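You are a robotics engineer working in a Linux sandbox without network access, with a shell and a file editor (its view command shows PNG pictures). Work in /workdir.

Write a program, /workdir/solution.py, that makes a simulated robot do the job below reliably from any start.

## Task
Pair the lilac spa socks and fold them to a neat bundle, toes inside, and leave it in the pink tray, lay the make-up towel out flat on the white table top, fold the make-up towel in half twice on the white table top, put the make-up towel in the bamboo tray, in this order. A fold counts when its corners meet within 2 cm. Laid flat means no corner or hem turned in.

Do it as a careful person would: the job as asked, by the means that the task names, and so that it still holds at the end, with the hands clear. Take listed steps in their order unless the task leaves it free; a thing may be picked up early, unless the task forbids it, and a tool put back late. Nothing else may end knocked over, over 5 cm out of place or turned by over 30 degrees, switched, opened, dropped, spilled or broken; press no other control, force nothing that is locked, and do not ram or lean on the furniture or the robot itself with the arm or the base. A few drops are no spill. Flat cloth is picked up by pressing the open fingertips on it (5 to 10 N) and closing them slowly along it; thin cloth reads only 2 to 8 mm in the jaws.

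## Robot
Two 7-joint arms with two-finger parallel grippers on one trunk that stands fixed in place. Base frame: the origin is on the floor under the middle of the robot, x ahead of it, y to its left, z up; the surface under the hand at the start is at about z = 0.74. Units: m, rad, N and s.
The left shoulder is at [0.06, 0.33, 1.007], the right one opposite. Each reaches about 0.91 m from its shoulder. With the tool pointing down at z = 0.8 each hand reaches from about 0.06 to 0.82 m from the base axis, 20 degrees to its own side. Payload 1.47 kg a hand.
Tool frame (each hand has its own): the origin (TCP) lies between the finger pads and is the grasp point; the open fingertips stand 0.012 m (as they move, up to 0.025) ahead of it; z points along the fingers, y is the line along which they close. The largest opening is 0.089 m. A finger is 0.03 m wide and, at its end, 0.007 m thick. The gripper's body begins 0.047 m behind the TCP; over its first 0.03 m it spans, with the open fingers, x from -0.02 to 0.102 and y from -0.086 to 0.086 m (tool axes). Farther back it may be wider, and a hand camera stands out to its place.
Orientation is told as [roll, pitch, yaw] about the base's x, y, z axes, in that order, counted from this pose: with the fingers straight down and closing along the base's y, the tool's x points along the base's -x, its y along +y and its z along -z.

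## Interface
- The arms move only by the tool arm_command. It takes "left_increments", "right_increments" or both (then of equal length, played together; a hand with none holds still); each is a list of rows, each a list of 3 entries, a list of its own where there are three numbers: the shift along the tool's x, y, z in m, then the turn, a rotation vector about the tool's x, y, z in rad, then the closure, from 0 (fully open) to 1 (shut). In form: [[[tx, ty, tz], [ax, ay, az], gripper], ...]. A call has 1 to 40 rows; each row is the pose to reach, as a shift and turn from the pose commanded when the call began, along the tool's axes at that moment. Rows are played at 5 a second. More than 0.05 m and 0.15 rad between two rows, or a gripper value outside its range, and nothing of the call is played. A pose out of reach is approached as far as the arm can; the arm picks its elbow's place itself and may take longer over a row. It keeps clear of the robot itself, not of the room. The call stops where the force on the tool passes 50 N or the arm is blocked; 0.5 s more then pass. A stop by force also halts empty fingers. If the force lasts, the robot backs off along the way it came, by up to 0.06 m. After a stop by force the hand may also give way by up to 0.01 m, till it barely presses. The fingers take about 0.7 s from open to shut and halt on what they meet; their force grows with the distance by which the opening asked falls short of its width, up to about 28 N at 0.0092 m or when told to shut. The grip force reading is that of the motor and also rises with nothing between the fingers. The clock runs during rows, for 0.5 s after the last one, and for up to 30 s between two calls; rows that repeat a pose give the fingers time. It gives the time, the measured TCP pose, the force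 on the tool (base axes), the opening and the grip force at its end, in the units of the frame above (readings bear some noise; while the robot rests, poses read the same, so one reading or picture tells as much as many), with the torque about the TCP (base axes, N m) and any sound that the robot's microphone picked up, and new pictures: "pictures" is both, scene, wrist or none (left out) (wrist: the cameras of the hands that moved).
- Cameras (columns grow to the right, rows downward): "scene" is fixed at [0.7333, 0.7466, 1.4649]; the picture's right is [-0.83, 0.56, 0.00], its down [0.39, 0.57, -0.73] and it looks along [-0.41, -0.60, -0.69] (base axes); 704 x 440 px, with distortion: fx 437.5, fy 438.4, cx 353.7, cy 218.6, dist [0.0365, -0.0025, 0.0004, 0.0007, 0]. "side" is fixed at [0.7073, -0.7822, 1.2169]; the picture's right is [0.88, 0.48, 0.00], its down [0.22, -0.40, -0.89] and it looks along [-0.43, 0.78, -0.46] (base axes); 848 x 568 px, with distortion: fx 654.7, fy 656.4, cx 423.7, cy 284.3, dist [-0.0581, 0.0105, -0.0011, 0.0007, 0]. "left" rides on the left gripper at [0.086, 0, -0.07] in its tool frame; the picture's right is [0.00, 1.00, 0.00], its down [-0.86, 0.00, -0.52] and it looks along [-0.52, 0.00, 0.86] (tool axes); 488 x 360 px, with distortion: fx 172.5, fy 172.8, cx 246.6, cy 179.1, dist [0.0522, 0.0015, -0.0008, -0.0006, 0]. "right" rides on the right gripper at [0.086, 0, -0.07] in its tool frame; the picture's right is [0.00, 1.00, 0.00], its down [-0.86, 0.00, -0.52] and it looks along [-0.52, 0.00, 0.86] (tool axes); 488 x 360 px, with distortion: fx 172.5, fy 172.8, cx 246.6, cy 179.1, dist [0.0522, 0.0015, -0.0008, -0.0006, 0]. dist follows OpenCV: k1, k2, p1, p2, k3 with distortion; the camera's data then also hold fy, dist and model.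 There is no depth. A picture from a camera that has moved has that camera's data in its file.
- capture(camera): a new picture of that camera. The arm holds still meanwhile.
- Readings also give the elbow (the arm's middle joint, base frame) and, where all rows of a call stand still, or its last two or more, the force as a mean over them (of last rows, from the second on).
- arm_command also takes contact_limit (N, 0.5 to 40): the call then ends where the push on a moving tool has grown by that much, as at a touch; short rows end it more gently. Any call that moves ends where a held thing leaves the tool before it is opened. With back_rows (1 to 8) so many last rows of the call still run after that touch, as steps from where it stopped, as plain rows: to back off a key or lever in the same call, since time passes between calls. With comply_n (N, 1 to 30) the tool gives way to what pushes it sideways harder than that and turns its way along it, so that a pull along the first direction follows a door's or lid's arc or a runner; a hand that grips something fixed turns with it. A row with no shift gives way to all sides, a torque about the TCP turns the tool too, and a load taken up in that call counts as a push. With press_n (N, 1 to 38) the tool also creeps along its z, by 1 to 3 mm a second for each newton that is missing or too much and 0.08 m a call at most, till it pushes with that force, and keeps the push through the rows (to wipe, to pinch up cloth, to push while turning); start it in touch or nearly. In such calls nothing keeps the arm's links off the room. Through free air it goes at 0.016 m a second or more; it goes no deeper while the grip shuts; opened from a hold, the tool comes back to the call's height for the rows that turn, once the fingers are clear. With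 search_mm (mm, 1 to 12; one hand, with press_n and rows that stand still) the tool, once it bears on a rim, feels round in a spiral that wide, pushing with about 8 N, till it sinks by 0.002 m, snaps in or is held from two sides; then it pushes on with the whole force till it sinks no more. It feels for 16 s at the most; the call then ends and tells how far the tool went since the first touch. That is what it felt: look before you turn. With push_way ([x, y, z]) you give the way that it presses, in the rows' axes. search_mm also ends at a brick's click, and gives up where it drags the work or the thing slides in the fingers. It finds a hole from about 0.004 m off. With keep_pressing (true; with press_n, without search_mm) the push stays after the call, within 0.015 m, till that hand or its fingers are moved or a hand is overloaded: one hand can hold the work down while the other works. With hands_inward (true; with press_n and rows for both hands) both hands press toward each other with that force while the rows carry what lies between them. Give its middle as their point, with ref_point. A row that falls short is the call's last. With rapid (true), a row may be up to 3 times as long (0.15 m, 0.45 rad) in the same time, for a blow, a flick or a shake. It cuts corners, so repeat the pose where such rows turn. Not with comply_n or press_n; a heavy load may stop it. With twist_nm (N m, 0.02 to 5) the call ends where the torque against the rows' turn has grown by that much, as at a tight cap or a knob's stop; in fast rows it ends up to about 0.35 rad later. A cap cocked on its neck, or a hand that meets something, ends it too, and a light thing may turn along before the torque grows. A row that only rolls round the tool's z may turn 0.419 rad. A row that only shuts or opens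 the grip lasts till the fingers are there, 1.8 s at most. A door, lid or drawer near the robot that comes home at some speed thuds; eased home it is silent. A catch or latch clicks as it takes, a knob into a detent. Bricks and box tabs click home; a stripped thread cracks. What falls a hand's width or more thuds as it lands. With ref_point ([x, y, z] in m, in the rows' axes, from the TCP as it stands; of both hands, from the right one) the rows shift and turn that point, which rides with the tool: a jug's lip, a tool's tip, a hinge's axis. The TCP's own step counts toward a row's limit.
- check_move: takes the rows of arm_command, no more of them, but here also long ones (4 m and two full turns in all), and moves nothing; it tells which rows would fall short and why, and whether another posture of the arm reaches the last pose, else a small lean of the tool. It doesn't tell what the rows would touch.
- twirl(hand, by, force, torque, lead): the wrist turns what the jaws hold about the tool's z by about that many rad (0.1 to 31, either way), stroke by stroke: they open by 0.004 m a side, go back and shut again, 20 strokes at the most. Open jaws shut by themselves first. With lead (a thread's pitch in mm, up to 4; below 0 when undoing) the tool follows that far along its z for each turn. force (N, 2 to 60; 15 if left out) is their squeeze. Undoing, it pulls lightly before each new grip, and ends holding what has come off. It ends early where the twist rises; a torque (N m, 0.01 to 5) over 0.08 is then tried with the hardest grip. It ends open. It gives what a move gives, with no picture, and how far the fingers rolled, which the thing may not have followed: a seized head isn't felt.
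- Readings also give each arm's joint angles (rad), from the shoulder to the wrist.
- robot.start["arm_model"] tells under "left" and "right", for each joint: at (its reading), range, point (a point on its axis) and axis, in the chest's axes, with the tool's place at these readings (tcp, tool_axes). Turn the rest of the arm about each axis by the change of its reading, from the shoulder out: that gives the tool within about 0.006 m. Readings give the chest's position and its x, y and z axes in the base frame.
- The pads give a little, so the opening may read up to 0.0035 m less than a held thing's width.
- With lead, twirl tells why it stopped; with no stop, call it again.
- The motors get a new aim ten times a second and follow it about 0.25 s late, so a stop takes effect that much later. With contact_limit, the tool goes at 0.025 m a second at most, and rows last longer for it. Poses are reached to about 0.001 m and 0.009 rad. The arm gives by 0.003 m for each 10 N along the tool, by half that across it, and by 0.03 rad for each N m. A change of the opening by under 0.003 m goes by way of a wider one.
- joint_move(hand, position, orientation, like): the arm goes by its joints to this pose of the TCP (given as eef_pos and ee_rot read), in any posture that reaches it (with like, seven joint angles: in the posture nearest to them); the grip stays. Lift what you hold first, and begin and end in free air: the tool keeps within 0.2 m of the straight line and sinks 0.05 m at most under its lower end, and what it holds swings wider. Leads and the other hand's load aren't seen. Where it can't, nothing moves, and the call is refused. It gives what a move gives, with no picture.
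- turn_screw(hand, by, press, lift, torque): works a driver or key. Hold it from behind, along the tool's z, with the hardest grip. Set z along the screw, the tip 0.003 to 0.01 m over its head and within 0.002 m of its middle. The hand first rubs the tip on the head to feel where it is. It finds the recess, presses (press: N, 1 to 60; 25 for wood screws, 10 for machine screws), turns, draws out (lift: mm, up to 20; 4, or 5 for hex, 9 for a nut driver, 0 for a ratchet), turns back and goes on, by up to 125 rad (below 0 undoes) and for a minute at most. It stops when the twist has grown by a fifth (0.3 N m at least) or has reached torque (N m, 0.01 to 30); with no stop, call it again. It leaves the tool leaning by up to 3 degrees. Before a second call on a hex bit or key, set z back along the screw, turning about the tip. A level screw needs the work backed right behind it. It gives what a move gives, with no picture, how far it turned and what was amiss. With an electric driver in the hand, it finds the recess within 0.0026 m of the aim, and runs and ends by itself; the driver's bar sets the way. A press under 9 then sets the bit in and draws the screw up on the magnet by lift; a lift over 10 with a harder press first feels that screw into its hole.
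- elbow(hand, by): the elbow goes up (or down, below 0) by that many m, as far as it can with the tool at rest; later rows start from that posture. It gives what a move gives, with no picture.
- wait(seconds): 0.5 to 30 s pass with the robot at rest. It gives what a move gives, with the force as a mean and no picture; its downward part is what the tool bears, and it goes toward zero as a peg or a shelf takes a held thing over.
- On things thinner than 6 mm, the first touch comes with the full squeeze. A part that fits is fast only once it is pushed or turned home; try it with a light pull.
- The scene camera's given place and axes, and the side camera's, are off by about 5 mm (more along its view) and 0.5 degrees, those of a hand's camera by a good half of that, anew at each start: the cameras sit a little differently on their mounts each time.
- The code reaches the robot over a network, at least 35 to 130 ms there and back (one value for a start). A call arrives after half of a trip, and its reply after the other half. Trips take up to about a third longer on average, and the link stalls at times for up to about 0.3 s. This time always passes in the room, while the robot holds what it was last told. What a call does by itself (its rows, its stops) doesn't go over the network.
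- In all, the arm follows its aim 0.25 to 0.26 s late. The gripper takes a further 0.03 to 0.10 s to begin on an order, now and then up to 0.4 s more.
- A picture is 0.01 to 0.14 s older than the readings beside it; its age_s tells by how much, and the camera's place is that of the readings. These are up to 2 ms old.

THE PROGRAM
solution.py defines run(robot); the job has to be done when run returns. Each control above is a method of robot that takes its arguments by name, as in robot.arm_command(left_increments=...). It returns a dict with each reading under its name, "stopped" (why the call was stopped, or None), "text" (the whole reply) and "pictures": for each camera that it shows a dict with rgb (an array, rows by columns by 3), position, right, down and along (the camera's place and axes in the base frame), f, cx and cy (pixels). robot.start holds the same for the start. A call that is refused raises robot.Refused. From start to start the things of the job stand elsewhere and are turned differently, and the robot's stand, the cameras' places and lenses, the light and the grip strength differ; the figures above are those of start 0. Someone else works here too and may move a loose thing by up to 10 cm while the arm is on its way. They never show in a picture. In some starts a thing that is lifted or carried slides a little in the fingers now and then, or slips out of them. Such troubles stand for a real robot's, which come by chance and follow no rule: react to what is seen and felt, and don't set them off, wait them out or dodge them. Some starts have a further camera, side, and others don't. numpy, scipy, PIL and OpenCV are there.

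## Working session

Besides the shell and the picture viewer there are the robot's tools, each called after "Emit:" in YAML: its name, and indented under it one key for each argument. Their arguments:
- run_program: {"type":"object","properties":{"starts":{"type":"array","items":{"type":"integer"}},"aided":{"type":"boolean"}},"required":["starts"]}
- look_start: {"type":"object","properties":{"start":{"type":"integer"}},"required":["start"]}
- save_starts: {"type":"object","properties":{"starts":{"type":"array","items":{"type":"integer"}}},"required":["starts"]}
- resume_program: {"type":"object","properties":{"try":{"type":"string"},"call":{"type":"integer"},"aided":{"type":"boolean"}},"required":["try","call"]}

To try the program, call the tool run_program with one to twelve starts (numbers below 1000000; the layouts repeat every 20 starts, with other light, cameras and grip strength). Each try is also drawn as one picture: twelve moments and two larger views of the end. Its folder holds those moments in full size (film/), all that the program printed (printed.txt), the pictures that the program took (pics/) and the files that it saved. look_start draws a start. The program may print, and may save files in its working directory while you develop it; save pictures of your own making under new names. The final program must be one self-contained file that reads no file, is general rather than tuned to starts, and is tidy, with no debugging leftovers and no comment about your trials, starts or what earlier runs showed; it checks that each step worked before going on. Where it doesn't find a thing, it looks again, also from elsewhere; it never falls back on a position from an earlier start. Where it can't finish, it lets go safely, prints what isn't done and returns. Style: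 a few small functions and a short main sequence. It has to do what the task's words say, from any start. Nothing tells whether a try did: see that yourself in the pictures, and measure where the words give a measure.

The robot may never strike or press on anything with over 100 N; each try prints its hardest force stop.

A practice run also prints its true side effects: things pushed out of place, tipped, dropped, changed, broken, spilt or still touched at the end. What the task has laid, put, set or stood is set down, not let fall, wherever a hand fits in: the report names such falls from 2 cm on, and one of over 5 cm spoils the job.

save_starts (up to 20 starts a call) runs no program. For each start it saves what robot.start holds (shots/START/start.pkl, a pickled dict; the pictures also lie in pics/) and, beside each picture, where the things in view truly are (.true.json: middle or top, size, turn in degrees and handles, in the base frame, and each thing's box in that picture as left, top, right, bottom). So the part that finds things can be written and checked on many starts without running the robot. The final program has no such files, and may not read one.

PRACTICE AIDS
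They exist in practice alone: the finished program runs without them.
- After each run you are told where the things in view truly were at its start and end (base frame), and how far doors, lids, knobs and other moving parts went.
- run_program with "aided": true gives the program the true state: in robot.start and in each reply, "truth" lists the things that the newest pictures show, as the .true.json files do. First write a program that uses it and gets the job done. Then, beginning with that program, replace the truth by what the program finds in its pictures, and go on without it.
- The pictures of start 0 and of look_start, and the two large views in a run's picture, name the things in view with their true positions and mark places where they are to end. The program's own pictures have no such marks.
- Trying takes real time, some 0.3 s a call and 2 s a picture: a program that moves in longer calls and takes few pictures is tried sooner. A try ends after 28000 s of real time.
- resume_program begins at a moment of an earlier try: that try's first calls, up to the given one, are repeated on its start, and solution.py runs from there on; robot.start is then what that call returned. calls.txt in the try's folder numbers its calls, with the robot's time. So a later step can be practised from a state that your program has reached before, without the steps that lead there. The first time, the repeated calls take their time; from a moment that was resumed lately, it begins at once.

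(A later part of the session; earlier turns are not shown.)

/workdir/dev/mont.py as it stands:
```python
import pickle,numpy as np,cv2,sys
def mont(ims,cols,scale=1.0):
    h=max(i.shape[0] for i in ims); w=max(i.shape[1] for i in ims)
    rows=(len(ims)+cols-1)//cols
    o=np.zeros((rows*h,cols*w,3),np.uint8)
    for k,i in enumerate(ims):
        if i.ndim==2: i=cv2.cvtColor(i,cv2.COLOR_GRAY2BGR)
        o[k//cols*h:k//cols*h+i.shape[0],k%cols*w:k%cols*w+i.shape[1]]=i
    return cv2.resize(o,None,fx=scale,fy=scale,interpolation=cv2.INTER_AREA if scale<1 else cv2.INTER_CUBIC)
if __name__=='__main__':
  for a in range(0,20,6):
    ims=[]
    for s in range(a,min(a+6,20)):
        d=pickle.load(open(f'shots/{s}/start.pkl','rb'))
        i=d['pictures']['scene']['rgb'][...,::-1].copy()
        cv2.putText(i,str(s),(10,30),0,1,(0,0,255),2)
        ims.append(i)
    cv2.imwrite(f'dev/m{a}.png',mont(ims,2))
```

```bash
cd /workdir; cat src/g_socks.py; cat old/src4/h_towel.py | sed -n 60,200p
```

```text
# ---------------------------------------------------------------- the socks

SOCK_AREA = 0.034
SOCK_PLACE = np.array([0.5, 0.0])
SOCK_DROP = 0.127
FLAP = 0.135


def ends_for_hands(sock, target):
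    """Which hand takes which end of a sock to bring it to the target."""
    return zip(HANDS, ("cuff", "toe") if (sock.chord + target.chord)[1] > 0 else ("toe", "cuff"))


def draw_out(arms, hand, taken, onward):
    """Lays a sock that hangs by one end along the table in a roomy place, with that end pointing onward."""
    room = free_spot(taken, box(0.2, 0.47), SOCK_PLACE)[1]
    yaw = math.pi * round((arms.state(hand)[3] + middle_yaw(hand, room)) / math.tau)
    arms.move({hand: [Pose(at(arms.place(hand), 0.41), None, (0, 0)), Pose(at(room, 0.42), yaw)]})
    drape(arms, {hand: room + 0.155 * onward}, -onward, 0.32)
    let_go(arms, {hand: 0.025 * onward})


def pull_out(arms, mask, taken, tip, outward, onward):
    """Peels a sock up by one end and lays it out elsewhere."""
    hand = "left" if tip[1] + 0.1 * onward[1] > 0 else "right"
    nip = Nip(hand, tip, -outward, 0.034, 0.005)
    take(arms, [nip], "sock", mask)
    arms.move({hand: [Pose(at(tip - 0.1 * outward, 0.14)), Pose(at(tip - 0.17 * outward, 0.3))]})
    draw_out(arms, hand, taken, onward)


def side_of(sock, name):
    """The way along the table in which that end of the sock points."""
    return Y * np.sign(sock.end(name)[1][1])


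def grip_place(mask, clear, sock, name):
    """How far from one end the hollow side can be pinched, and its edge there."""
    def worth(inset):
        edge = sock.hollow_edge(name, inset)
        cloth = sample(mask, edge - np.outer(np.arange(0.006, 0.06, 0.004), sock.hollow)).mean()
        return min(sample(clear, edge + 0.015 * sock.hollow)[0], 0.025) + 0.05 * min(cloth, 0.6)

    inset = max((0.015, 0.03, 0.045, 0.06), key=worth)
    own = mask & (clearance(paint(sock.shape)) < 0.008)
    return inset, edge_of(own, sock.hollow_edge(name, inset), sock.hollow, 0.006)


def carry_sock(arms, mask, taken, sock, target, other):
    """Lifts a sock by both ends of its hollow side and lays it, turned over if need be, in the target's place. If
    one end slips, the other hand lays the sock out."""
    taken, turn = taken | paint(other.shape), wrap(heading(target.chord) - heading(sock.chord))
    names, nips, ends = dict(ends_for_hands(sock, target)), [], {}
    for hand, name in names.items():
        inset, edge = grip_place(mask, clearance(taken), sock, name)
        ends[hand] = target.hollow_edge(name, inset) - 0.027 * target.hollow
        nips.append(Nip(hand, edge, -sock.hollow, 0.03, 0.004, turn, ends[hand]))
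    take(arms, nips, "sock", mask)
    try:
        arms.move({nip.hand: [Pose(at(nip.point + 0.005 * nip.inward, 0.035)),
                              Pose(at(nip.point + 0.06 * nip.inward, 0.185)),
                              Pose(at(ends[nip.hand] - 0.1 * target.hollow, 0.19), nip.yaw + turn, (0, 0))]
                   for nip in nips}, 0.15)
        drape(arms, ends, -target.hollow, SOCK_DROP, 0.003 * (target is other))
    except Mishap:
        empty, hand = sorted(HANDS, key=arms.holds)
        if arms.holds(empty) or not arms.holds(hand) or arms.place(hand)[2] < TABLE + 0.04:
            raise
        arms.move({empty: [Pose(arms.place(empty) + [0, 0, 0.1], opening=OPEN), parked(empty)]})
        return draw_out(arms, hand, taken, side_of(other, names[hand]))
    return let_go(arms, {hand: 0.025 * target.hollow for hand in HANDS})


def same_way(sock, other):
    """Whether the hands can take one sock onto the other without crossing."""
    side = np.sign((sock.chord + other.chord)[1])
    return min(side * sock.chord[1], side * other.chord[1]) > -0.25


def set_out(arms, mask, taken, socks):
    """Lays one of the socks in a roomy place; one that points the wrong way is turned halfway round."""
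    options = []
    for sock, other in (socks, socks[::-1]):
        chords = [Y * np.sign((sock.chord + other.chord)[1])] if same_way(sock, other) else [X, -X]
        for chord, side in itertools.product(chords, (1, -1)):
            shape = sock_at(np.zeros(2), chord, side).shape
            cost, spot = free_spot(taken | paint(other.shape), shape + 0.12 * np.outer(shape @ chord, chord), SOCK_PLACE)
            target = sock_at(spot, chord, side)
            cost += sum(overreach(hand, target.hollow_edge(name, 0.015)) for hand, name in ends_for_hands(target, other))
            options.append((cost + max(0.88 - sock.flatness(mask), 0), sock, target, other))
    cost, sock, target, other = min(options, key=lambda option: option[0])
    dbg("SETOUT", round(float(cost), 3), sock.centre.round(3), target.centre.round(3), target.chord.round(1), target.side)
    carry_sock(arms, mask, taken, sock, target, other)


def part_socks(arms, table, mask, socks):
    """Takes the upper of two socks off the lower by its freer end and lays it out the same way; gives the lower."""
    upper = upper_sock(table, socks)
    lower = socks[socks[0] is upper]
    off_lower = clearance(paint(lower.shape))
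    name = max(("cuff", "toe"), key=lambda name: min(sample(off_lower, upper.end(name)[0])[0], 0.05))
    pull_out(arms, mask, table.taken(but=mask) | paint(lower.shape), *upper.end(name), side_of(lower, name))
    return lower


def bring_together(arms, table, mask, socks, fussy):
    """One step towards socks that lie on each other in a place with room to fold them. Gives a sock whose way
    both now share, if they do."""
    taken = table.taken(but=mask)

    def cramp(sock):
        room = sample(clearance(taken), [sock.cuff, sock.toe]).min()
        dbg("BASE?", sock.centre.round(3), round(float(room), 3), round(sock.flatness(mask), 2))
        return (max(0.06 - room, 0) / 0.03 + (abs(sock.centre[0] - SOCK_PLACE[0]) / 0.19) ** 3 + abs(sock.chord[0]) ** 4
                + max(0.88 - sock.flatness(mask), 0) / 0.05)

    base, sock = sorted(socks, key=cramp)
    if area(paint(base.shape) & paint(sock.shape)) > 0.004:
        return part_socks(arms, table, mask, socks)
    if same_way(sock, base) and (cramp(base) < 1 or not fussy):
        carry_sock(arms, mask, taken, sock, base, base)
        return base
    set_out(arms, mask, taken, socks)
    return base if sock.chord @ base.chord > 0.3 else None


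def untangle(arms, table, mask, onward):
    """Draws the more crumpled sock out by one tip. What trails is a true end, to be taken the next time."""
    part = min(blobs(mask, 0.002), key=lambda part: fit_socks(part, table.seen, 1)[1])
    heap = Patch(part, onward)
    tip = heap.farthest(heap.axis)
    outward = unit(tip - GRID[part & (np.linalg.norm(GRID - tip, axis=2) < 0.06)].mean(0))
    pull_out(arms, mask, table.taken(but=part), tip, outward, onward)


def fold_end(arms, mask, outward, turn, under):
    """Folds the end of the paired socks that points that way onto their middle."""
    edge, outward = limb_end(mask, outward)
    crease = edge - FLAP * outward
    goal = crease + (FLAP - 0.008) * turned(-outward, turn)
    hand = "left" if 2 * edge[1] + goal[1] > 0 else "right"
    fold(arms, [Nip(hand, edge, -outward, 0.034, 0.009, turn, goal)], [crease], [goal], "sock", mask, under)


def sock_job(arms):
    """Pairs, folds and stows the socks; each round does the step that their present shape calls for."""
    pair, folds = None, 0
    for tries in range(ROUNDS):
        try:
            table, mask = find_cloth(arms, "sock")
            patch, (one, one_fit) = Patch(mask), fit_socks(mask, table.seen, 1, pair)
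            dbg("LOOK", arms.robot.n, folds, round(area(mask), 4), round(patch.length, 3), round(patch.width, 3), round(one_fit, 3), [(s.ankle.round(3).tolist(), s.side, round(math.degrees(heading(s.chord)))) for s in one])
            if one_fit > 0.8:
                pair, folds = one[0], 1
                fold_end(arms, mask, pair.foot, 0.44 * pair.side, under=0.01)
            elif folds >= 1 and area(mask) < 0.95 * SOCK_AREA and 0.2 < patch.length < 0.33:
                folds = 2
                fold_end(arms, mask, pair.leg, -0.54 * pair.side, under=0.02)
            elif folds == 2 and area(mask) < 0.7 * SOCK_AREA and patch.length <= 0.2:
                inward = across(patch.axis) * -np.sign(across(patch.axis) @ pair.hollow)
                if stow(arms, "sock", "pink", mask, (inward, 0.022, 0.068), lambda bundle: bundle.length < 0.22):
                    return True
            else:
                folds = 0
                two, two_fit = fit_socks(mask, table.seen, 2, pair)
                dbg("TWO", round(two_fit, 3), [(s.ankle.round(3).tolist(), s.side, round(math.degrees(heading(s.chord))), round(s.flatness(mask), 2)) for s in two])
                if two_fit > 0.7 and min(sock.flatness(mask) for sock in two) > 0.65:
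                    pair = bring_together(arms, table, mask, two, fussy=tries < 4)
                else:
                    pair = untangle(arms, table, mask, Y * (-1) ** tries)
        except Mishap as mishap:
            dbg("MISHAP", mishap)
            put_down(arms)
    return False


    taken = table.taken(but=mask)
    room = free_spot(taken, box(0.33, 0.58), (0.5, -0.05))[1]
    dbg("ROOM", room)
    pairs = [(a.flaw + b.flaw + abs(gap(a.point, b.point) - TOWEL[0] + 0.006) / 0.01, a, b)
             for a, b in itertools.combinations(corners(mask), 2) if abs(unit(a.point - b.point)[1]) > 0.3]
    flaw, a, b = min(pairs, key=lambda entry: entry[0], default=(99, None, None))
    dbg("PAIR", flaw)
    if flaw < 7 and area(mask) > 0.65 * TOWEL.prod():
        inward = across(unit(a.point - b.point))
        spread_by(arms, mask, room, a.point, b.point, inward * np.sign(inward @ (a.inward + b.inward)))
    else:
        open_out(arms, mask, taken, room, in_middle=tries % 3 == 2)


def fold_away(arms, mask, patch, deep, thick):
    """Folds the near edge onto the far one."""
    nips, goals, left = [], [], across(deep)
    for hand in HANDS:
        near, far = (patch.farthest(SIGN[hand] * left + sign * deep) + 0.002 * sign * deep - 0.018 * SIGN[hand] * left
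                     for sign in (-1, 1))
        nips.append(Nip(hand, near, unit(far - near), 0.034, thick, crowded=-SIGN[hand] * Y * (patch.length < 0.35)))
        goals.append(far)
    creases = [(nip.point - nip.depth * nip.inward + goal) / 2 for nip, goal in zip(nips, goals)]
    fold(arms, nips, creases, goals, "towel", mask, under=0.001 + thick)


def fold_hanging(arms, mask, patch, hands):
    """Lifts the towel by the middles of its long edges, so that its halves hang together, and lays it down."""
    deep = -across(patch.axis)
    near, far = ((patch.farthest(sign * deep + patch.axis) + patch.farthest(sign * deep - patch.axis)) / 2
                 for sign in (-1, 1))
    near, far = edge_of(mask, near, -deep), edge_of(mask, far, deep)
    points = {"right": near + 0.012 * deep, "left": far - 0.012 * deep} if hands == 2 else {"left": (near + far) / 2}
    nips = [Nip(hand, point - 0.008 * patch.axis, patch.axis, 0.028, 0.0) for hand, point in points.items()]
    take(arms, nips, "towel", mask)
    hang, slack = TOWEL[0] / 2 - 0.02, {"left": -0.003 * deep, "right": 0.003 * deep}
    arms.move({nip.hand: [Pose(at(points[nip.hand] + slack[nip.hand], hang + 0.06), None, (0, 0))] for nip in nips}, 0.13)
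    shots(arms, [])
    drape(arms, {hand: point + slack[hand] + 0.09 * patch.axis for hand, point in points.items()}, -patch.axis, hang)
    let_go(arms, {hand: 0.03 * patch.axis for hand in points})


def towel_job(arms, variant="3s"):
    """Spreads, folds and stows the towel; each round does the step that its present shape calls for."""
    folds = 0
    for tries in range(ROUNDS):
        try:
            table, mask = find_cloth(arms, "towel")
            patch, found = Patch(mask), flat_corners(mask)
            dbg("LOOK", arms.robot.n, folds, round(area(mask), 4), round(patch.length, 3), round(patch.width, 3), round(patch.filled, 2), [(round(c.angle), round(1000 * c.missing)) for c in corners(mask)])
            if found:
                folds = 1
                fold_hanging(arms, mask, patch, 2) if variant[0] == "3" else fold_away(arms, mask, patch, -across(patch.axis), 0.001)
            elif folds >= 1 and variant[0] == "1" and patch.measures(TOWEL[0], TOWEL[1] / 2, 0.03, 0.035):
                folds = 2
                fold_hanging(arms, mask, patch, 1)
            elif folds >= 1 and variant[0] == "3" and patch.measures(TOWEL[1], TOWEL[0] / 2, 0.04, 0.035):
                folds = 2
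                fold_away(arms, mask, patch, Patch(mask, X).axis, 0.004)
            elif folds == 2 and patch.length < 0.27 and patch.width < 0.19:
                if variant[1] == "e":
                    stow(arms, "towel", "wood", mask, -patch.axis, 0.008, 0.04)
                else:
                    stow(arms, "towel", "wood", mask, -across(patch.axis), 0.008, 0.068 if variant[1] == "s" else 0.04)
                return True
            else:
                folds = 0
                flatten(arms, table, mask, tries)
        except Mishap as mishap:
            dbg("MISHAP", mishap)
            put_down(arms)
    return False
```

```bash
cd /workdir; cat dev/var.py dev/dbg.py dev/full.py dev/mk.sh dev/sum.sh; ls runs; ls runs/017* | head -30; nproc; uptime
```

```text
def dump_socks(arms):
    for _ in range(3):
        table = survey(arms); mask = table.cloth("sock") & (GRID[..., 1] < 0.3) & (GRID[..., 1] > -0.33)
        if area(mask) < 0.02: return
        socks, _ = fit_socks(mask, table.seen, 2 if area(mask) > 0.045 else 1)
        socks = sorted(socks, key=lambda s: s.ankle[0])
        spots = {h: max((s.ankle + 0.13 * s.leg, s.ankle + 0.12 * s.foot), key=lambda p: SIGN[h] * p[1]) for h, s in zip(HANDS, socks)}
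        arms.move({h: [Pose(at(p, 0.12), None, (0, 0), 0.05), Pose(at(p, 0.01))] for h, p in spots.items()})
        press(arms, list(spots))
        arms.move({h: [Pose(opening=o) for o in (0.035, 0.02, 0.008, 0)] for h in spots}, press_n=6)
        goal = {"left": (0.33, 0.47), "right": (0.42, -0.6)}
        try:
            arms.move({h: [Pose(at(p, 0.36)), Pose(at(goal[h], 0.36)), Pose(at(goal[h], 0.1)), Pose(opening=OPEN), Pose(at(goal[h], 0.3))] for h, p in spots.items()}, 0.24)
        except Mishap:
            put_down(arms)


def inspect(arms, patch):
    point = patch.farthest(-patch.axis + across(patch.axis)); out = unit(point - patch.centre)
    middle = middle_yaw("right", point); yaw = middle + np.clip(wrap(heading(-X * -1) - middle), -2.6, 2.6)
    shots(arms, [])
    cam = patch.centre + 0.135 * across(patch.axis) - 0.02 * patch.axis
    arms.move({"left": [parked("left")], "right": [Pose(at(cam + 0.086 * way(yaw), 0.06), yaw, (0, 0), OPEN)]}, 0.24)
    arms.picture("right"); dbg("INSPECT", patch.centre.round(4).tolist())
    arms.move({"right": [Pose(at(cam, 0.2))]}, 0.24)

class Fake:
    def __init__(s, patch): s.centre, s.axis = np.array([0.54, np.clip(patch.centre[1], -0.05, 0.0)]), Y
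    def update(s, pic): pass

def try_stows(arms, mask):
    import time
    sides = arms.variant[2].split()
    for k, side in enumerate(sides):
        patch = Patch(mask)
        inspect(arms, patch)
        if not patch.measures(TOWEL[0] / 2, TOWEL[1] / 2, 0.02, 0.027) or patch.filled < 0.88:
            dbg("SIDE ruined", k); return False
        if time.time() - arms.robot.t0 > 3100: side = sides[-1]
        inward = {"B": -across(patch.axis), "D": patch.axis}[side[0]]
        grip = inward, 0.012, int(side[1:3]) / 1000, int(side[4:]) / 10
        dbg("SIDE", side, k)
        if side is sides[-1]:
            global empty_tray
            empty_tray = lambda *a: None
            dbg("OK", stow(arms, "towel", "bamboo", mask, grip, lambda pack: pack.measures(TOWEL[0] / 2, TOWEL[1] / 2, 0.025, 0.03)))
            return True
        lay_in_tray(arms, Fake(patch), "towel", mask, *grip)
        _, mask = find_cloth(arms, "towel"); p = Patch(mask)
        dbg("LOOK", arms.robot.n, "V", round(area(mask), 4), round(p.length, 3), round(p.width, 3), round(p.filled, 2))

VARIANTS = {
 162: (10, 0.05, "B40/3 D50/9 B40/7"), 166: (10, 0.065, "B55/3 D50/9 B55/7"), 174: (16, 0.05, "B40/7 B55/3 B55/7"),
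 177: (10, 0.065, "B55/7 B40/3 D50/9"), 179: (16, 0.05, "D50/9 B55/3 B45/6"), 167: (10, 0.065, "B70/5 B40/7 B45/3"),
 160: (10, 0.05, "B40/3 B55/7 D50/9 B45/3"), 163: (10, 0.065, "B55/3 B40/7 B70/5 B55/7"), 164: (16, 0.05, "B40/7 B70/5 B55/3 D50/9"),
 165: (10, 0.05, "B55/7 D50/9 B40/3 B40/7"), 169: (10, 0.065, "D50/9 B40/3 B55/7 B55/3"), 172: (16, 0.05, "B70/5 B55/3 B40/7 D50/9")}

def run(robot):
    try:
        arms = Arms(Spy(robot))
        arms.variant = VARIANTS[START]
        dump_socks(arms)
        dbg("VARIANT", arms.variant)
        print(arms.variant, towel_job(arms))
    except SystemExit_:
        print("capped")
    except Exception:
        dbg(traceback.format_exc()); raise


import os, traceback
START = int(os.getcwd().split("start")[-1]) if "_start" in os.getcwd() else 0
_log = open("log.txt", "w")
def dbg(*a, **k):
    print(*a, file=_log, flush=True)

def shots(arms, hands):
    for cam in [*hands, "side" if "side" in arms.robot.start["pictures"] else "scene"]:
        arms.robot.capture(camera=cam)

CAP = 4000
class SystemExit_(BaseException): pass
class Spy:
    def __init__(self, robot):
        self._r = robot; self.start = robot.start; self.Refused = robot.Refused; self.n = 0; self.p = 0; import time; self.t0 = time.time()
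    def __getattr__(self, name):
        f = getattr(self._r, name)
        def call(**kw):
            import time as _t
            t0=_t.time()
            if t0 - self.t0 > CAP: raise SystemExit_()
            r = f(**kw); self.n += 1
            if name == "capture":
                self.p += 1
                dbg(f"  #{self.n} capture {kw['camera']} pic {self.p}", *([(t['name'][:4], t.get('centre'), t.get('corners'), t.get('top_z'), t.get('yaw')) for t in r.get('truth', []) if 'centre' in t and ('sock' in t['name'] or 'towel' in t['name'] or 'tray' in t['name'])]))
            elif name == "check_move":
                dbg(f"  #{self.n} check_move", r["text"][:300].replace("\n"," | "))
            else:
                hs = [h for h in HANDS if h + "_increments" in kw] or HANDS
                o = {k: v for k, v in kw.items() if not k.endswith("_increments")}
                n = len(kw.get(hs[0] + "_increments", []))
                extra=[l for l in r["text"].split("\n") if not l.startswith(("stops so far","left_","right_","time:","chest","left joints","right joints"))]
                dbg(f"  #{self.n} [{r['time']:.1f}|{_t.time()-t0:.0f}] {name[:3]} {n} {o or ''}", *[f"{h[0].upper()} p={r[h+'_eef_pos']} r={r[h+'_ee_rot']} q={np.round(r[h+'_joint angles'],1).tolist()} F={r[h+'_force']} w={r[h+'_width']} g={r[h+'_gripper_force']}" for h in hs], *extra, flush=True)
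            return r
        return call

_run = run
def run(robot):
    try:
        _run(Spy(robot))
    except SystemExit_:
        print("capped")
    except Exception:
        dbg(traceback.format_exc()); raise
cd /workdir; cat src/*.py dev/dbg.py dev/$1.py > solution.py; python -m pyflakes solution.py 2>/dev/null | head; python -c "import ast;ast.parse(open('solution.py').read())"; date
r=$1; shift
for s in "$@"; do echo -n "== $s "; grep -v '^  #' runs/${r}_start$s/log.txt | awk '/VARIANT/{f=1} f' | grep -v 'THICK\|UNMOVED\|ROOM\|TIP\|PAIR\|SPAN\|HEMS\|FLAT\|SIGHT\|INSPECT\|OBLIQUE\|BARE\|TRAY bamboo [01]' | sed 's/np.float64//g; s/ \[(.*//; s/; the commanded.*//' | cut -c1-90 | tr '\n' '|' | sed 's/LOOK //g'; echo; done
002_start0
003_start0
003_start3
004_start0
004_start5
005_start0
005_start10
005_start14
005_start3
005_start7
005_start8
006_start0
006_start10
006_start12
006_start16
006_start23
006_start28
006_start34
006_start37
006_start39
006_start7
007_start0
007_start10
007_start25
007_start28
007_start3
007_start32
007_start34
007_start7
008_start0
008_start28
008_start3
008_start32
008_start34
008_start7
009_start0
009_start12
009_start17
009_start2
009_start23
009_start28
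009_start32
009_start34
009_start39
009_start7
010_start40
010_start41
010_start42
010_start43
010_start44
010_start45
010_start48
010_start50
010_start51
010_start55
010_start57
010_start59
011_start60
011_start62
011_start70
011_start75
011_start77
011_start79
011_start81
011_start83
011_start84
011_start86
011_start91
011_start94
012_start101
012_start102
012_start104
012_start107
012_start108
012_start109
012_start110
012_start111
012_start113
012_start115
012_start118
012_start119
013_start120
013_start122
013_start123
013_start124
013_start125
013_start126
013_start127
013_start128
013_start129
013_start132
013_start137
013_start139
014_start126
015_start140
015_start141
015_start142
015_start145
015_start146
015_start150
015_start151
015_start153
015_start154
015_start155
015_start157
015_start159
017_start160
017_start162
017_start163
017_start164
017_start165
017_start166
017_start167
017_start169
017_start172
017_start174
017_start177
017_start179
runs/017_start160:
calls.txt
film
film.png
log.txt
pics
printed.txt
solution.py

runs/017_start162:
calls.txt
film
film.png
log.txt
pics
printed.txt
solution.py

runs/017_start163:
calls.txt
film
film.png
log.txt
pics
printed.txt
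solution.py

runs/017_start164:
calls.txt
film
2
 04:29:22 up 12:35,  0 users,  load average: 0.05, 0.10, 0.14
```

```bash
cd /workdir; for s in 102 104 108; do echo == $s; grep -n -v '^  #' runs/012_start$s/log.txt | grep 'LOOK\|MISHAP\|THICK' | cut -c1-160 | tail -14; done; cat dev/cp.py; cat dev/runpics.py; cat dev/sd.py
```

```text
== 102
331:THICK 0.0043 0.001 [0. 0.]
332:THICK 0.004 0.001 [0. 0.]
351:LOOK 269 1 0.0699 0.458 0.167 0.92 [(84, 6), (95, 2), (89, 3), (84, 5)]
357:THICK 0.008 0.0 [-0.  0.]
372:LOOK 287 2 0.0369 0.246 0.162 0.93 [(78, 6), (107, 3), (125, 0), (135, 1), (105, 2)]
382:THICK 0.0123 0.008 [0. 0.]
412:MISHAP no towel is to be seen
431:MISHAP no towel is to be seen
449:MISHAP no towel is to be seen
467:MISHAP no towel is to be seen
486:MISHAP no towel is to be seen
506:MISHAP no towel is to be seen
527:MISHAP no towel is to be seen
548:MISHAP no towel is to be seen
== 104
254:THICK 0.0079 0.0 [-0. -0.]
269:LOOK 212 2 0.0339 0.242 0.179 0.78 [(73, 5), (113, 2), (89, 3), (98, 2), (96, 7)]
278:THICK 0.0133 0.008 [0. 0.]
300:LOOK 236 0 0.0323 0.232 0.156 0.89 [(94, 1), (103, 2), (97, 0), (88, 10)]
356:LOOK M
365:THICK 0.0047 0.003 [0. 0.]
366:THICK 0.004 0.003 [-0. -0.]
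383:LOOK 305 0 0.121 0.452 0.294 0.91 [(86, 4), (88, 6), (84, 1), (90, 4)]
393:THICK 0.0039 0.003 [0. 0.]
394:THICK 0.0056 0.003 [-0. -0.]
411:LOOK 325 0 0.1161 0.454 0.273 0.94 [(84, 4), (87, 5), (90, 3), (85, 3)]
421:THICK 0.0059 0.003 [ 0. -0.]
422:THICK 0.0063 0.003 [-0.  0.]
439:LOOK 345 0 0.1025 0.45 0.252 0.9 [(92, 2), (78, 8), (75, 6), (92, 2)]
== 108
280:THICK 0.0077 0.0 [-0. -0.]
295:LOOK 229 2 0.0354 0.291 0.164 0.74 [(108, 3), (117, 2), (115, 1), (83, 4), (117, 4)]
350:LOOK M
359:THICK 0.0057 0.003 [0. 0.]
360:THICK 0.0041 0.003 [-0. -0.]
377:LOOK 297 0 0.1196 0.45 0.285 0.93 [(87, 5), (95, 1), (87, 1), (90, 3)]
387:THICK 0.0037 0.003 [ 0. -0.]
388:THICK 0.0058 0.003 [-0.  0.]
405:LOOK 317 0 0.1178 0.447 0.292 0.9 [(92, 2), (86, 5), (93, 4), (91, 3)]
415:THICK 0.0041 0.003 [ 0. -0.]
416:THICK 0.0064 0.003 [-0.  0.]
433:LOOK 337 0 0.102 0.451 0.255 0.88 [(78, 7), (72, 6), (81, 7), (96, 1)]
443:THICK 0.0063 0.003 [0. 0.]
444:THICK 0.0059 0.003 [-0. -0.]
# cp.py run cols width crop(x0,x1,y0,y1 | -) start:cam:from:to ...  (negative from = last k pictures)
import sys,cv2; sys.path.insert(0,'/workdir/dev')
import numpy as np
from mont import mont; from runpics import *
run=sys.argv[1]; cols=int(sys.argv[2]); w=int(sys.argv[3]); crop=sys.argv[4]; ims=[]
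for a in sys.argv[5:]:
    s,cam,lo,hi=(a.split(':')+[''])[:4]; lo=int(lo); ev=[e for e in events(run,s) if e[1] and (cam=='' or e[1] in cam.split(','))]
    ev=ev[lo:(int(hi) if hi else None)] if lo<0 else [e for e in ev if lo<=e[0]<=int(hi or lo)]
    for n,c,f in ev:
        i=cv2.imread(f)
        if crop!='-':
            x0,x1,y0,y1=map(int,crop.split(',')); i=i[y0:y1,x0:x1]
        i=(255*(i/255.)**0.75).astype('u1')
        k=w/i.shape[1]; i=cv2.resize(i,None,fx=k,fy=k,interpolation=cv2.INTER_AREA if k<1 else cv2.INTER_CUBIC)
        cv2.putText(i,f'{s} #{n}',(5,15),0,0.5,(0,0,255),1); ims.append(i)
cv2.imwrite('/workdir/dev/a.png',mont(ims,cols))
import glob,re,os
def events(run,s):
    """list of (call, cam or None, file or line)"""
    d=f'/workdir/runs/{run}_start{s}/'; fs=[f for f in sorted(glob.glob(d+'pics/*.png')) if not os.path.basename(f).startswith('000')]; out=[]; n=0
    for l in open(d+'log.txt'):
        m=re.match(r'  #(\d+) (\w+)? ?(\w+)?',l)
        if m:
            n=int(m.group(1))
            if m.group(2)=='capture' and fs: out.append((n,m.group(3),fs.pop(0)))
        else: out.append((n,None,l))
    return out
# sd.py run cols fresh|all starts... : side picture of the pack at each inspection
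import sys,re; sys.path.insert(0,'/workdir/dev')
from vis import *; from mont import mont; from runpics import *
run=sys.argv[1]; ims=[]
for s in sys.argv[4:]:
    last={}; prev='fresh'
    for n,c,l in events(run,s):
        if c: last[c]=l
        elif l.startswith('PLY'): prev='fresh'
        elif l.startswith('SIDE'): prev=l.split()[1]
        elif l.startswith('INSPECT') and (prev=='fresh')==(sys.argv[3]=='fresh'):
            p=load(last['side']); P=np.array([*eval(l[8:]),0.745]); u,v=project(p,P); r=int(0.15*p['f']/np.linalg.norm(P-p['position']))
            i=cv2.getRectSubPix(np.ascontiguousarray(p['rgb'][...,::-1]),(2*r,int(1.2*r)),(float(u),float(v)))
            i=cv2.resize(i,(480,288),interpolation=cv2.INTER_CUBIC); i=(255*(i/255.)**0.55).astype('u1'); i=cv2.addWeighted(i,2,cv2.GaussianBlur(i,(0,0),3),-1,0); cv2.putText(i,f'{s} #{n} {prev}',(5,15),0,0.5,(0,0,255),1); ims.append(i)
cv2.imwrite('/workdir/dev/a.png',mont(ims,int(sys.argv[2])))
```

```bash
cd /workdir; grep -h -A8 'VARIANTS\|def run' runs/012_start102/solution.py | tail -40; for r in 010 011 012 013 014; do for d in runs/${r}_start*; do echo -n "$d: "; grep -v '^  #' $d/log.txt | grep 'LOOK [0-9]* [12] 0\.0[3-7]' | awk '$5>0.2 && $6>0.14' | sed 's/ \[(.*//; s/LOOK //' | tr '\n' '|' | cut -c1-200; echo; done; done
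```

```text
def run(robot):
    arms = Arms(robot)
    if not sock_job(arms):
        print("Not done: the socks aren't folded in the pink tray, and the towel wasn't begun.")
    elif not towel_job(arms):
        print("Not done: the socks are in the pink tray, but the towel isn't folded in the bamboo tray.")
    else:
        print("Done: the socks are in the pink tray and the towel is in the bamboo tray.")

--
VARIANTS = {110: ("3s", "1s"), 111: ("1s", "3s"), 115: ("3s", "1e"), 101: ("1e", "3x"), 113: ("3x", "1s"), 118: ("3s", "1s"),
            119: ("3s", "1s"), 104: ("1s", "3s"), 109: ("3x", "1e"), 108: ("1e", "3s"), 107: ("3s", "1s"), 102: ("1s", "3s")}
def run(robot):
    try:
        arms = Arms(Spy(robot))
        print(sock_job(arms))
        for v in VARIANTS[START]:
            dbg("VARIANT", v)
            print(v, towel_job(arms, v))
    except SystemExit_:
        print("capped")
    except Exception:
        dbg(traceback.format_exc()); raise
runs/010_start40: 
runs/010_start41: 
runs/010_start42: 
runs/010_start43: 
runs/010_start44: 
runs/010_start45: 
runs/010_start48: 
runs/010_start50: 
runs/010_start51: 
runs/010_start55: 
runs/010_start57: 
runs/010_start59: 
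runs/011_start60: 
runs/011_start62: 
runs/011_start70: 
runs/011_start75: 
runs/011_start77: 211 1 0.0669 0.46 0.157 0.92|230 2 0.0354 0.229 0.159 0.97|

runs/011_start79: 
runs/011_start81: 
runs/011_start83: 262 1 0.0671 0.457 0.156 0.94|281 2 0.0329 0.227 0.148 0.98|

runs/011_start84: 
runs/011_start86: 
runs/011_start91: 
runs/011_start94: 
runs/012_start101: 
runs/012_start102: 269 1 0.0699 0.458 0.167 0.92|287 2 0.0369 0.246 0.162 0.93|

runs/012_start104: 194 1 0.0647 0.456 0.15 0.95|212 2 0.0339 0.242 0.179 0.78|

runs/012_start107: 
runs/012_start108: 211 1 0.0647 0.452 0.158 0.91|229 2 0.0354 0.291 0.164 0.74|

runs/012_start109: 
runs/012_start110: 
runs/012_start111: 
runs/012_start113: 
runs/012_start115: 
runs/012_start118: 
runs/012_start119: 201 1 0.0642 0.293 0.227 0.97|224 2 0.0347 0.229 0.162 0.93|238 2 0.0347 0.231 0.161 0.93|252 2 0.0346 0.225 0.165 0.93|266 2 0.0348 0.226 0.164 0.94|280 2 0.0347 0.225 0.165 0.94|294 2 0.0346 0.225 0

runs/013_start120: 145 1 0.0654 0.293 0.23 0.97|

runs/013_start122: 186 1 0.0664 0.297 0.23 0.97|207 2 0.0632 0.294 0.233 0.92|233 2 0.0362 0.235 0.163 0.95|

runs/013_start123: 171 1 0.0679 0.3 0.234 0.97|201 2 0.0375 0.232 0.168 0.96|

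runs/013_start124: 
runs/013_start125: 291 1 0.0672 0.304 0.226 0.98|

runs/013_start126: 181 1 0.0667 0.294 0.232 0.98|212 2 0.0363 0.232 0.16 0.98|

runs/013_start127: 304 1 0.0669 0.294 0.235 0.97|335 2 0.0361 0.233 0.159 0.97|

runs/013_start128: 146 1 0.0654 0.294 0.226 0.98|

runs/013_start129: 146 1 0.0658 0.298 0.227 0.97|167 2 0.0609 0.297 0.229 0.9|196 2 0.0347 0.237 0.171 0.86|

runs/013_start132: 146 1 0.0677 0.312 0.228 0.95|179 2 0.0361 0.23 0.168 0.93|

runs/013_start137: 169 1 0.0676 0.296 0.232 0.98|190 2 0.0625 0.293 0.236 0.9|218 2 0.0484 0.27 0.248 0.72|

runs/013_start139: 157 1 0.0662 0.297 0.23 0.97|189 2 0.0418 0.25 0.217 0.77|274 1 0.0627 0.293 0.223 0.96|

runs/014_start126: 
```

```bash
cd /workdir; awk '/^def fold_away|^def fold_half|^def fold_towel|^def towel_job/{f=1} f' runs/011_start83/solution.py | head -70; sed -n '/LOOK 262/,/LOOK 281/p' runs/011_start83/log.txt | cut -c1-330
```

```text
def towel_job(arms):
    """Spreads, folds and stows the towel; each round does the step that its present shape calls for."""
    folds = 0
    for tries in range(ROUNDS):
        try:
            table, mask = find_cloth(arms, "towel")
            patch, found = Patch(mask), flat_corners(mask)
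            dbg("LOOK", arms.robot.n, folds, round(area(mask), 4), round(patch.length, 3), round(patch.width, 3), round(patch.filled, 2), [(round(c.angle), round(1000 * c.missing)) for c in corners(mask)])
            if found:
                folds = 1
                fold_lengthwise(arms, mask, found)
            elif folds >= 1 and abs(patch.length - TOWEL[0]) < 0.03 and patch.width < 0.18:
                folds = 2
                fold_across(arms, mask, patch)
            elif folds == 2 and patch.length < 0.27 and patch.width < 0.19:
                stow_towel(arms, mask, patch)
                locate_tray(arms, "wood")
                return True
            else:
                folds = 0
                flatten(arms, table, mask, tries)
        except Mishap as mishap:
            dbg("MISHAP", mishap)
            put_down(arms)
    return False


# ---------------------------------------------------------------- the job

def run(robot):
    arms = Arms(robot)
    if not sock_job(arms):
        print("Not done: the socks aren't folded in the pink tray, and the towel wasn't begun.")
    elif not towel_job(arms):
        print("Not done: the socks are in the pink tray, but the towel isn't folded in the bamboo tray.")
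    else:
        print("Done: the socks are in the pink tray and the towel is in the bamboo tray.")


import os, traceback
START = int(os.getcwd().split("start")[-1]) if "_start" in os.getcwd() else 0
_log = open("log.txt", "w")
def dbg(*a, **k):
    print(*a, file=_log, flush=True)

def shots(arms, hands):
    for cam in [*hands, "side" if "side" in arms.robot.start["pictures"] else "scene"]:
        arms.robot.capture(camera=cam)

CAP = 3200
class SystemExit_(BaseException): pass
class Spy:
    def __init__(self, robot):
        self._r = robot; self.start = robot.start; self.Refused = robot.Refused; self.n = 0; self.p = 0; import time; self.t0 = time.time()
    def __getattr__(self, name):
        f = getattr(self._r, name)
        def call(**kw):
            import time as _t
            t0=_t.time()
            if t0 - self.t0 > CAP: raise SystemExit_()
            r = f(**kw); self.n += 1
            if name == "capture":
                self.p += 1
                dbg(f"  #{self.n} capture {kw['camera']} pic {self.p}", *([(t['name'][:4], t.get('centre'), t.get('corners'), t.get('top_z'), t.get('yaw')) for t in r.get('truth', []) if 'centre' in t and ('sock' in t['name'] or 'towel' in t['name'] or 'tray' in t['name'])]))
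            elif name == "check_move":
                dbg(f"  #{self.n} check_move", r["text"][:300].replace("\n"," | "))
            else:
                hs = [h for h in HANDS if h + "_increments" in kw] or HANDS
                o = {k: v for k, v in kw.items() if not k.endswith("_increments")}
                n = len(kw.get(hs[0] + "_increments", []))
LOOK 262 1 0.0671 0.457 0.156 0.94 [(93, 2), (84, 9), (88, 3), (90, 2)]
  #263 [429.5|4] arm 9  L p=[0.3787, 0.3902, 1.1665] r=[-0.008, 0.007, -3.14] q=[0.2, -0.5, -0.2, 1.9, -0.1, 1.7, -0.1] F=[1.2, 0.2, -0.2] w=0.0884 g=0.0 R p=[0.5939, -0.2978, 0.8757] r=[-0.026, 0.004, -3.122] q=[0.2, 0.3, -0.1, 1.9, 0.1, 0.9, -0.0] F=[-0.4, 0.4, -0.5] w=0.0515 g=0.1
  #264 capture right pic 97 ('lila', [0.348, 0.37, 0.761], [[0.296, 0.434, 0.753], [0.305, 0.318, 0.751], [0.386, 0.299, 0.754], [0.378, 0.461, 0.757]], 0.794, None) ('lila', [0.352, 0.37, 0.76], [[0.306, 0.427, 0.751], [0.31, 0.323, 0.751], [0.39, 0.307, 0.751], [0.386, 0.455, 0.754]], 0.786, None) ('make', [0.586, -0.081, 0.74
UNMOVED right 0 0.0037
  #265 [431.4|3] arm 5  R p=[0.5906, -0.2994, 0.7733] r=[-0.026, 0.002, -3.122] q=[0.1, 0.5, -0.1, 2.0, 0.1, 0.7, -0.1] F=[-0.8, -0.8, 0.1] w=0.0515 g=0.1
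  #266 [432.9|5] arm 4 {'press_n': 6} R p=[0.5916, -0.299, 0.7676] r=[-0.03, 0.004, -3.121] q=[0.1, 0.5, -0.1, 2.0, 0.1, 0.7, -0.1] F=[-2.2, 0.6, 5.4] w=0.0525 g=1.3
THICK 0.0066 0.004 [-0. -0.]
  #267 [435.2|14] arm 9 {'press_n': 6} R p=[0.5922, -0.2774, 0.7705] r=[-0.157, -0.002, -3.122] q=[0.1, 0.5, -0.0, 2.0, 0.3, 0.7, -0.2] F=[-0.6, -2.3, 5.6] w=0.0071 g=5.0
  #268 [437.0|11] arm 2  R p=[0.5903, -0.2767, 0.7783] r=[-0.157, -0.003, -3.121] q=[0.1, 0.5, -0.0, 2.0, 0.3, 0.7, -0.2] F=[-0.7, -0.2, 0.6] w=0.0065 g=3.9
  #269 capture right pic 98 ('lila', [0.348, 0.37, 0.761], [[0.296, 0.434, 0.753], [0.305, 0.318, 0.751], [0.386, 0.299, 0.754], [0.378, 0.461, 0.757]], 0.794, None) ('lila', [0.352, 0.37, 0.76], [[0.306, 0.427, 0.751], [0.31, 0.323, 0.751], [0.39, 0.307, 0.751], [0.386, 0.455, 0.754]], 0.786, None) ('make', [0.586, -0.083, 0.74
  #270 capture side pic 99 ('lila', [0.348, 0.37, 0.761], [[0.296, 0.434, 0.753], [0.305, 0.318, 0.751], [0.386, 0.299, 0.754], [0.378, 0.461, 0.757]], 0.794, None) ('lila', [0.352, 0.37, 0.76], [[0.306, 0.427, 0.751], [0.31, 0.323, 0.751], [0.39, 0.307, 0.751], [0.386, 0.455, 0.754]], 0.786, None) ('make', [0.586, -0.083, 0.747
  #271 [441.6|25] arm 18  R p=[0.5889, 0.0377, 0.8828] r=[0.293, -0.002, -3.124] q=[0.7, 0.9, 0.0, 0.9, -0.2, 1.5, 0.7] F=[-0.3, 0.7, 0.1] w=0.0046 g=27.9
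  #272 capture right pic 100 ('lila', [0.348, 0.37, 0.761], [[0.296, 0.434, 0.753], [0.305, 0.318, 0.751], [0.386, 0.299, 0.754], [0.378, 0.461, 0.757]], 0.794, None) ('lila', [0.352, 0.37, 0.76], [[0.306, 0.427, 0.751], [0.31, 0.323, 0.751], [0.39, 0.307, 0.751], [0.386, 0.455, 0.754]], 0.786, None) ('make', [0.584, 0.012, 0.77
  #273 capture side pic 101 ('lila', [0.348, 0.37, 0.761], [[0.296, 0.434, 0.753], [0.305, 0.318, 0.751], [0.386, 0.299, 0.754], [0.378, 0.461, 0.757]], 0.794, None) ('lila', [0.352, 0.37, 0.76], [[0.306, 0.427, 0.751], [0.31, 0.323, 0.751], [0.39, 0.307, 0.751], [0.386, 0.455, 0.754]], 0.786, None) ('make', [0.584, 0.012, 0.771
  #274 [443.8|13] arm 7  R p=[0.5808, 0.1126, 0.7825] r=[0.34, 0.162, -3.098] q=[0.8, 1.1, -0.0, 0.8, -0.3, 1.3, 0.9] F=[0.5, -1.6, 6.1] w=0.0046 g=28.1
  #275 capture right pic 102 ('lila', [0.348, 0.37, 0.761], [[0.296, 0.434, 0.753], [0.305, 0.318, 0.751], [0.386, 0.299, 0.754], [0.378, 0.461, 0.757]], 0.794, None) ('lila', [0.352, 0.37, 0.76], [[0.306, 0.427, 0.751], [0.31, 0.323, 0.751], [0.39, 0.307, 0.751], [0.386, 0.455, 0.754]], 0.786, None) ('make', [0.583, 0.031, 0.75
  #276 capture side pic 103 ('lila', [0.348, 0.37, 0.761], [[0.296, 0.434, 0.753], [0.305, 0.318, 0.751], [0.386, 0.299, 0.754], [0.378, 0.461, 0.757]], 0.794, None) ('lila', [0.352, 0.37, 0.76], [[0.306, 0.427, 0.751], [0.31, 0.323, 0.751], [0.39, 0.307, 0.751], [0.386, 0.455, 0.754]], 0.786, None) ('make', [0.583, 0.031, 0.753
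  #277 [447.6|12] arm 9  R p=[0.5751, 0.1537, 0.8962] r=[0.222, 0.292, -3.087] q=[0.9, 0.9, -0.0, 0.9, -0.3, 1.3, 0.9] F=[-0.6, 0.3, -0.9] w=0.0303 g=0.1
  #278 [451.5|4] arm 12  L p=[0.4225, 0.1413, 1.1793] r=[0.005, 0.293, -3.136] q=[0.3, -0.4, 0.2, 1.9, -0.0, 1.4, 0.5] F=[-0.2, 0.1, -0.7] w=0.0884 g=0.0 R p=[0.424, -0.2022, 1.1763] r=[-0.003, 0.298, 3.137] q=[0.7, -0.5, -0.2, 2.0, -0.2, 1.4, 0.5] F=[-0.3, -0.5, -0.2] w=0.0887 g=0.1
  #279 [452.3|1] arm 1  L p=[0.423, 0.1405, 1.179] r=[0.0, 0.3, 3.136] q=[0.3, -0.4, 0.2, 1.9, -0.0, 1.4, 0.5] F=[-0.2, 0.8, -0.6] w=0.0884 g=0.1 R p=[0.4224, -0.1995, 1.1791] r=[-0.003, 0.298, 3.137] q=[0.7, -0.5, -0.2, 2.0, -0.2, 1.4, 0.5] F=[0.2, 0.4, 0.3] w=0.0887 g=0.0
  #280 capture left pic 104 ('lila', [0.348, 0.37, 0.761], [[0.296, 0.434, 0.753], [0.305, 0.318, 0.751], [0.386, 0.299, 0.754], [0.378, 0.461, 0.757]], 0.794, None) ('lila', [0.352, 0.37, 0.76], [[0.306, 0.427, 0.751], [0.31, 0.323, 0.751], [0.39, 0.307, 0.751], [0.386, 0.455, 0.754]], 0.786, None) ('make', [0.582, 0.032, 0.753
  #281 capture right pic 105 ('lila', [0.348, 0.37, 0.761], [[0.296, 0.434, 0.753], [0.305, 0.318, 0.751], [0.386, 0.299, 0.754], [0.378, 0.461, 0.757]], 0.794, None) ('lila', [0.352, 0.37, 0.76], [[0.306, 0.427, 0.751], [0.31, 0.323, 0.751], [0.39, 0.307, 0.751], [0.386, 0.455, 0.754]], 0.786, None) ('make', [0.582, 0.032, 0.75
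LOOK 281 2 0.0329 0.227 0.148 0.98 [(94, 2), (82, 7), (90, 3), (87, 3)]
```

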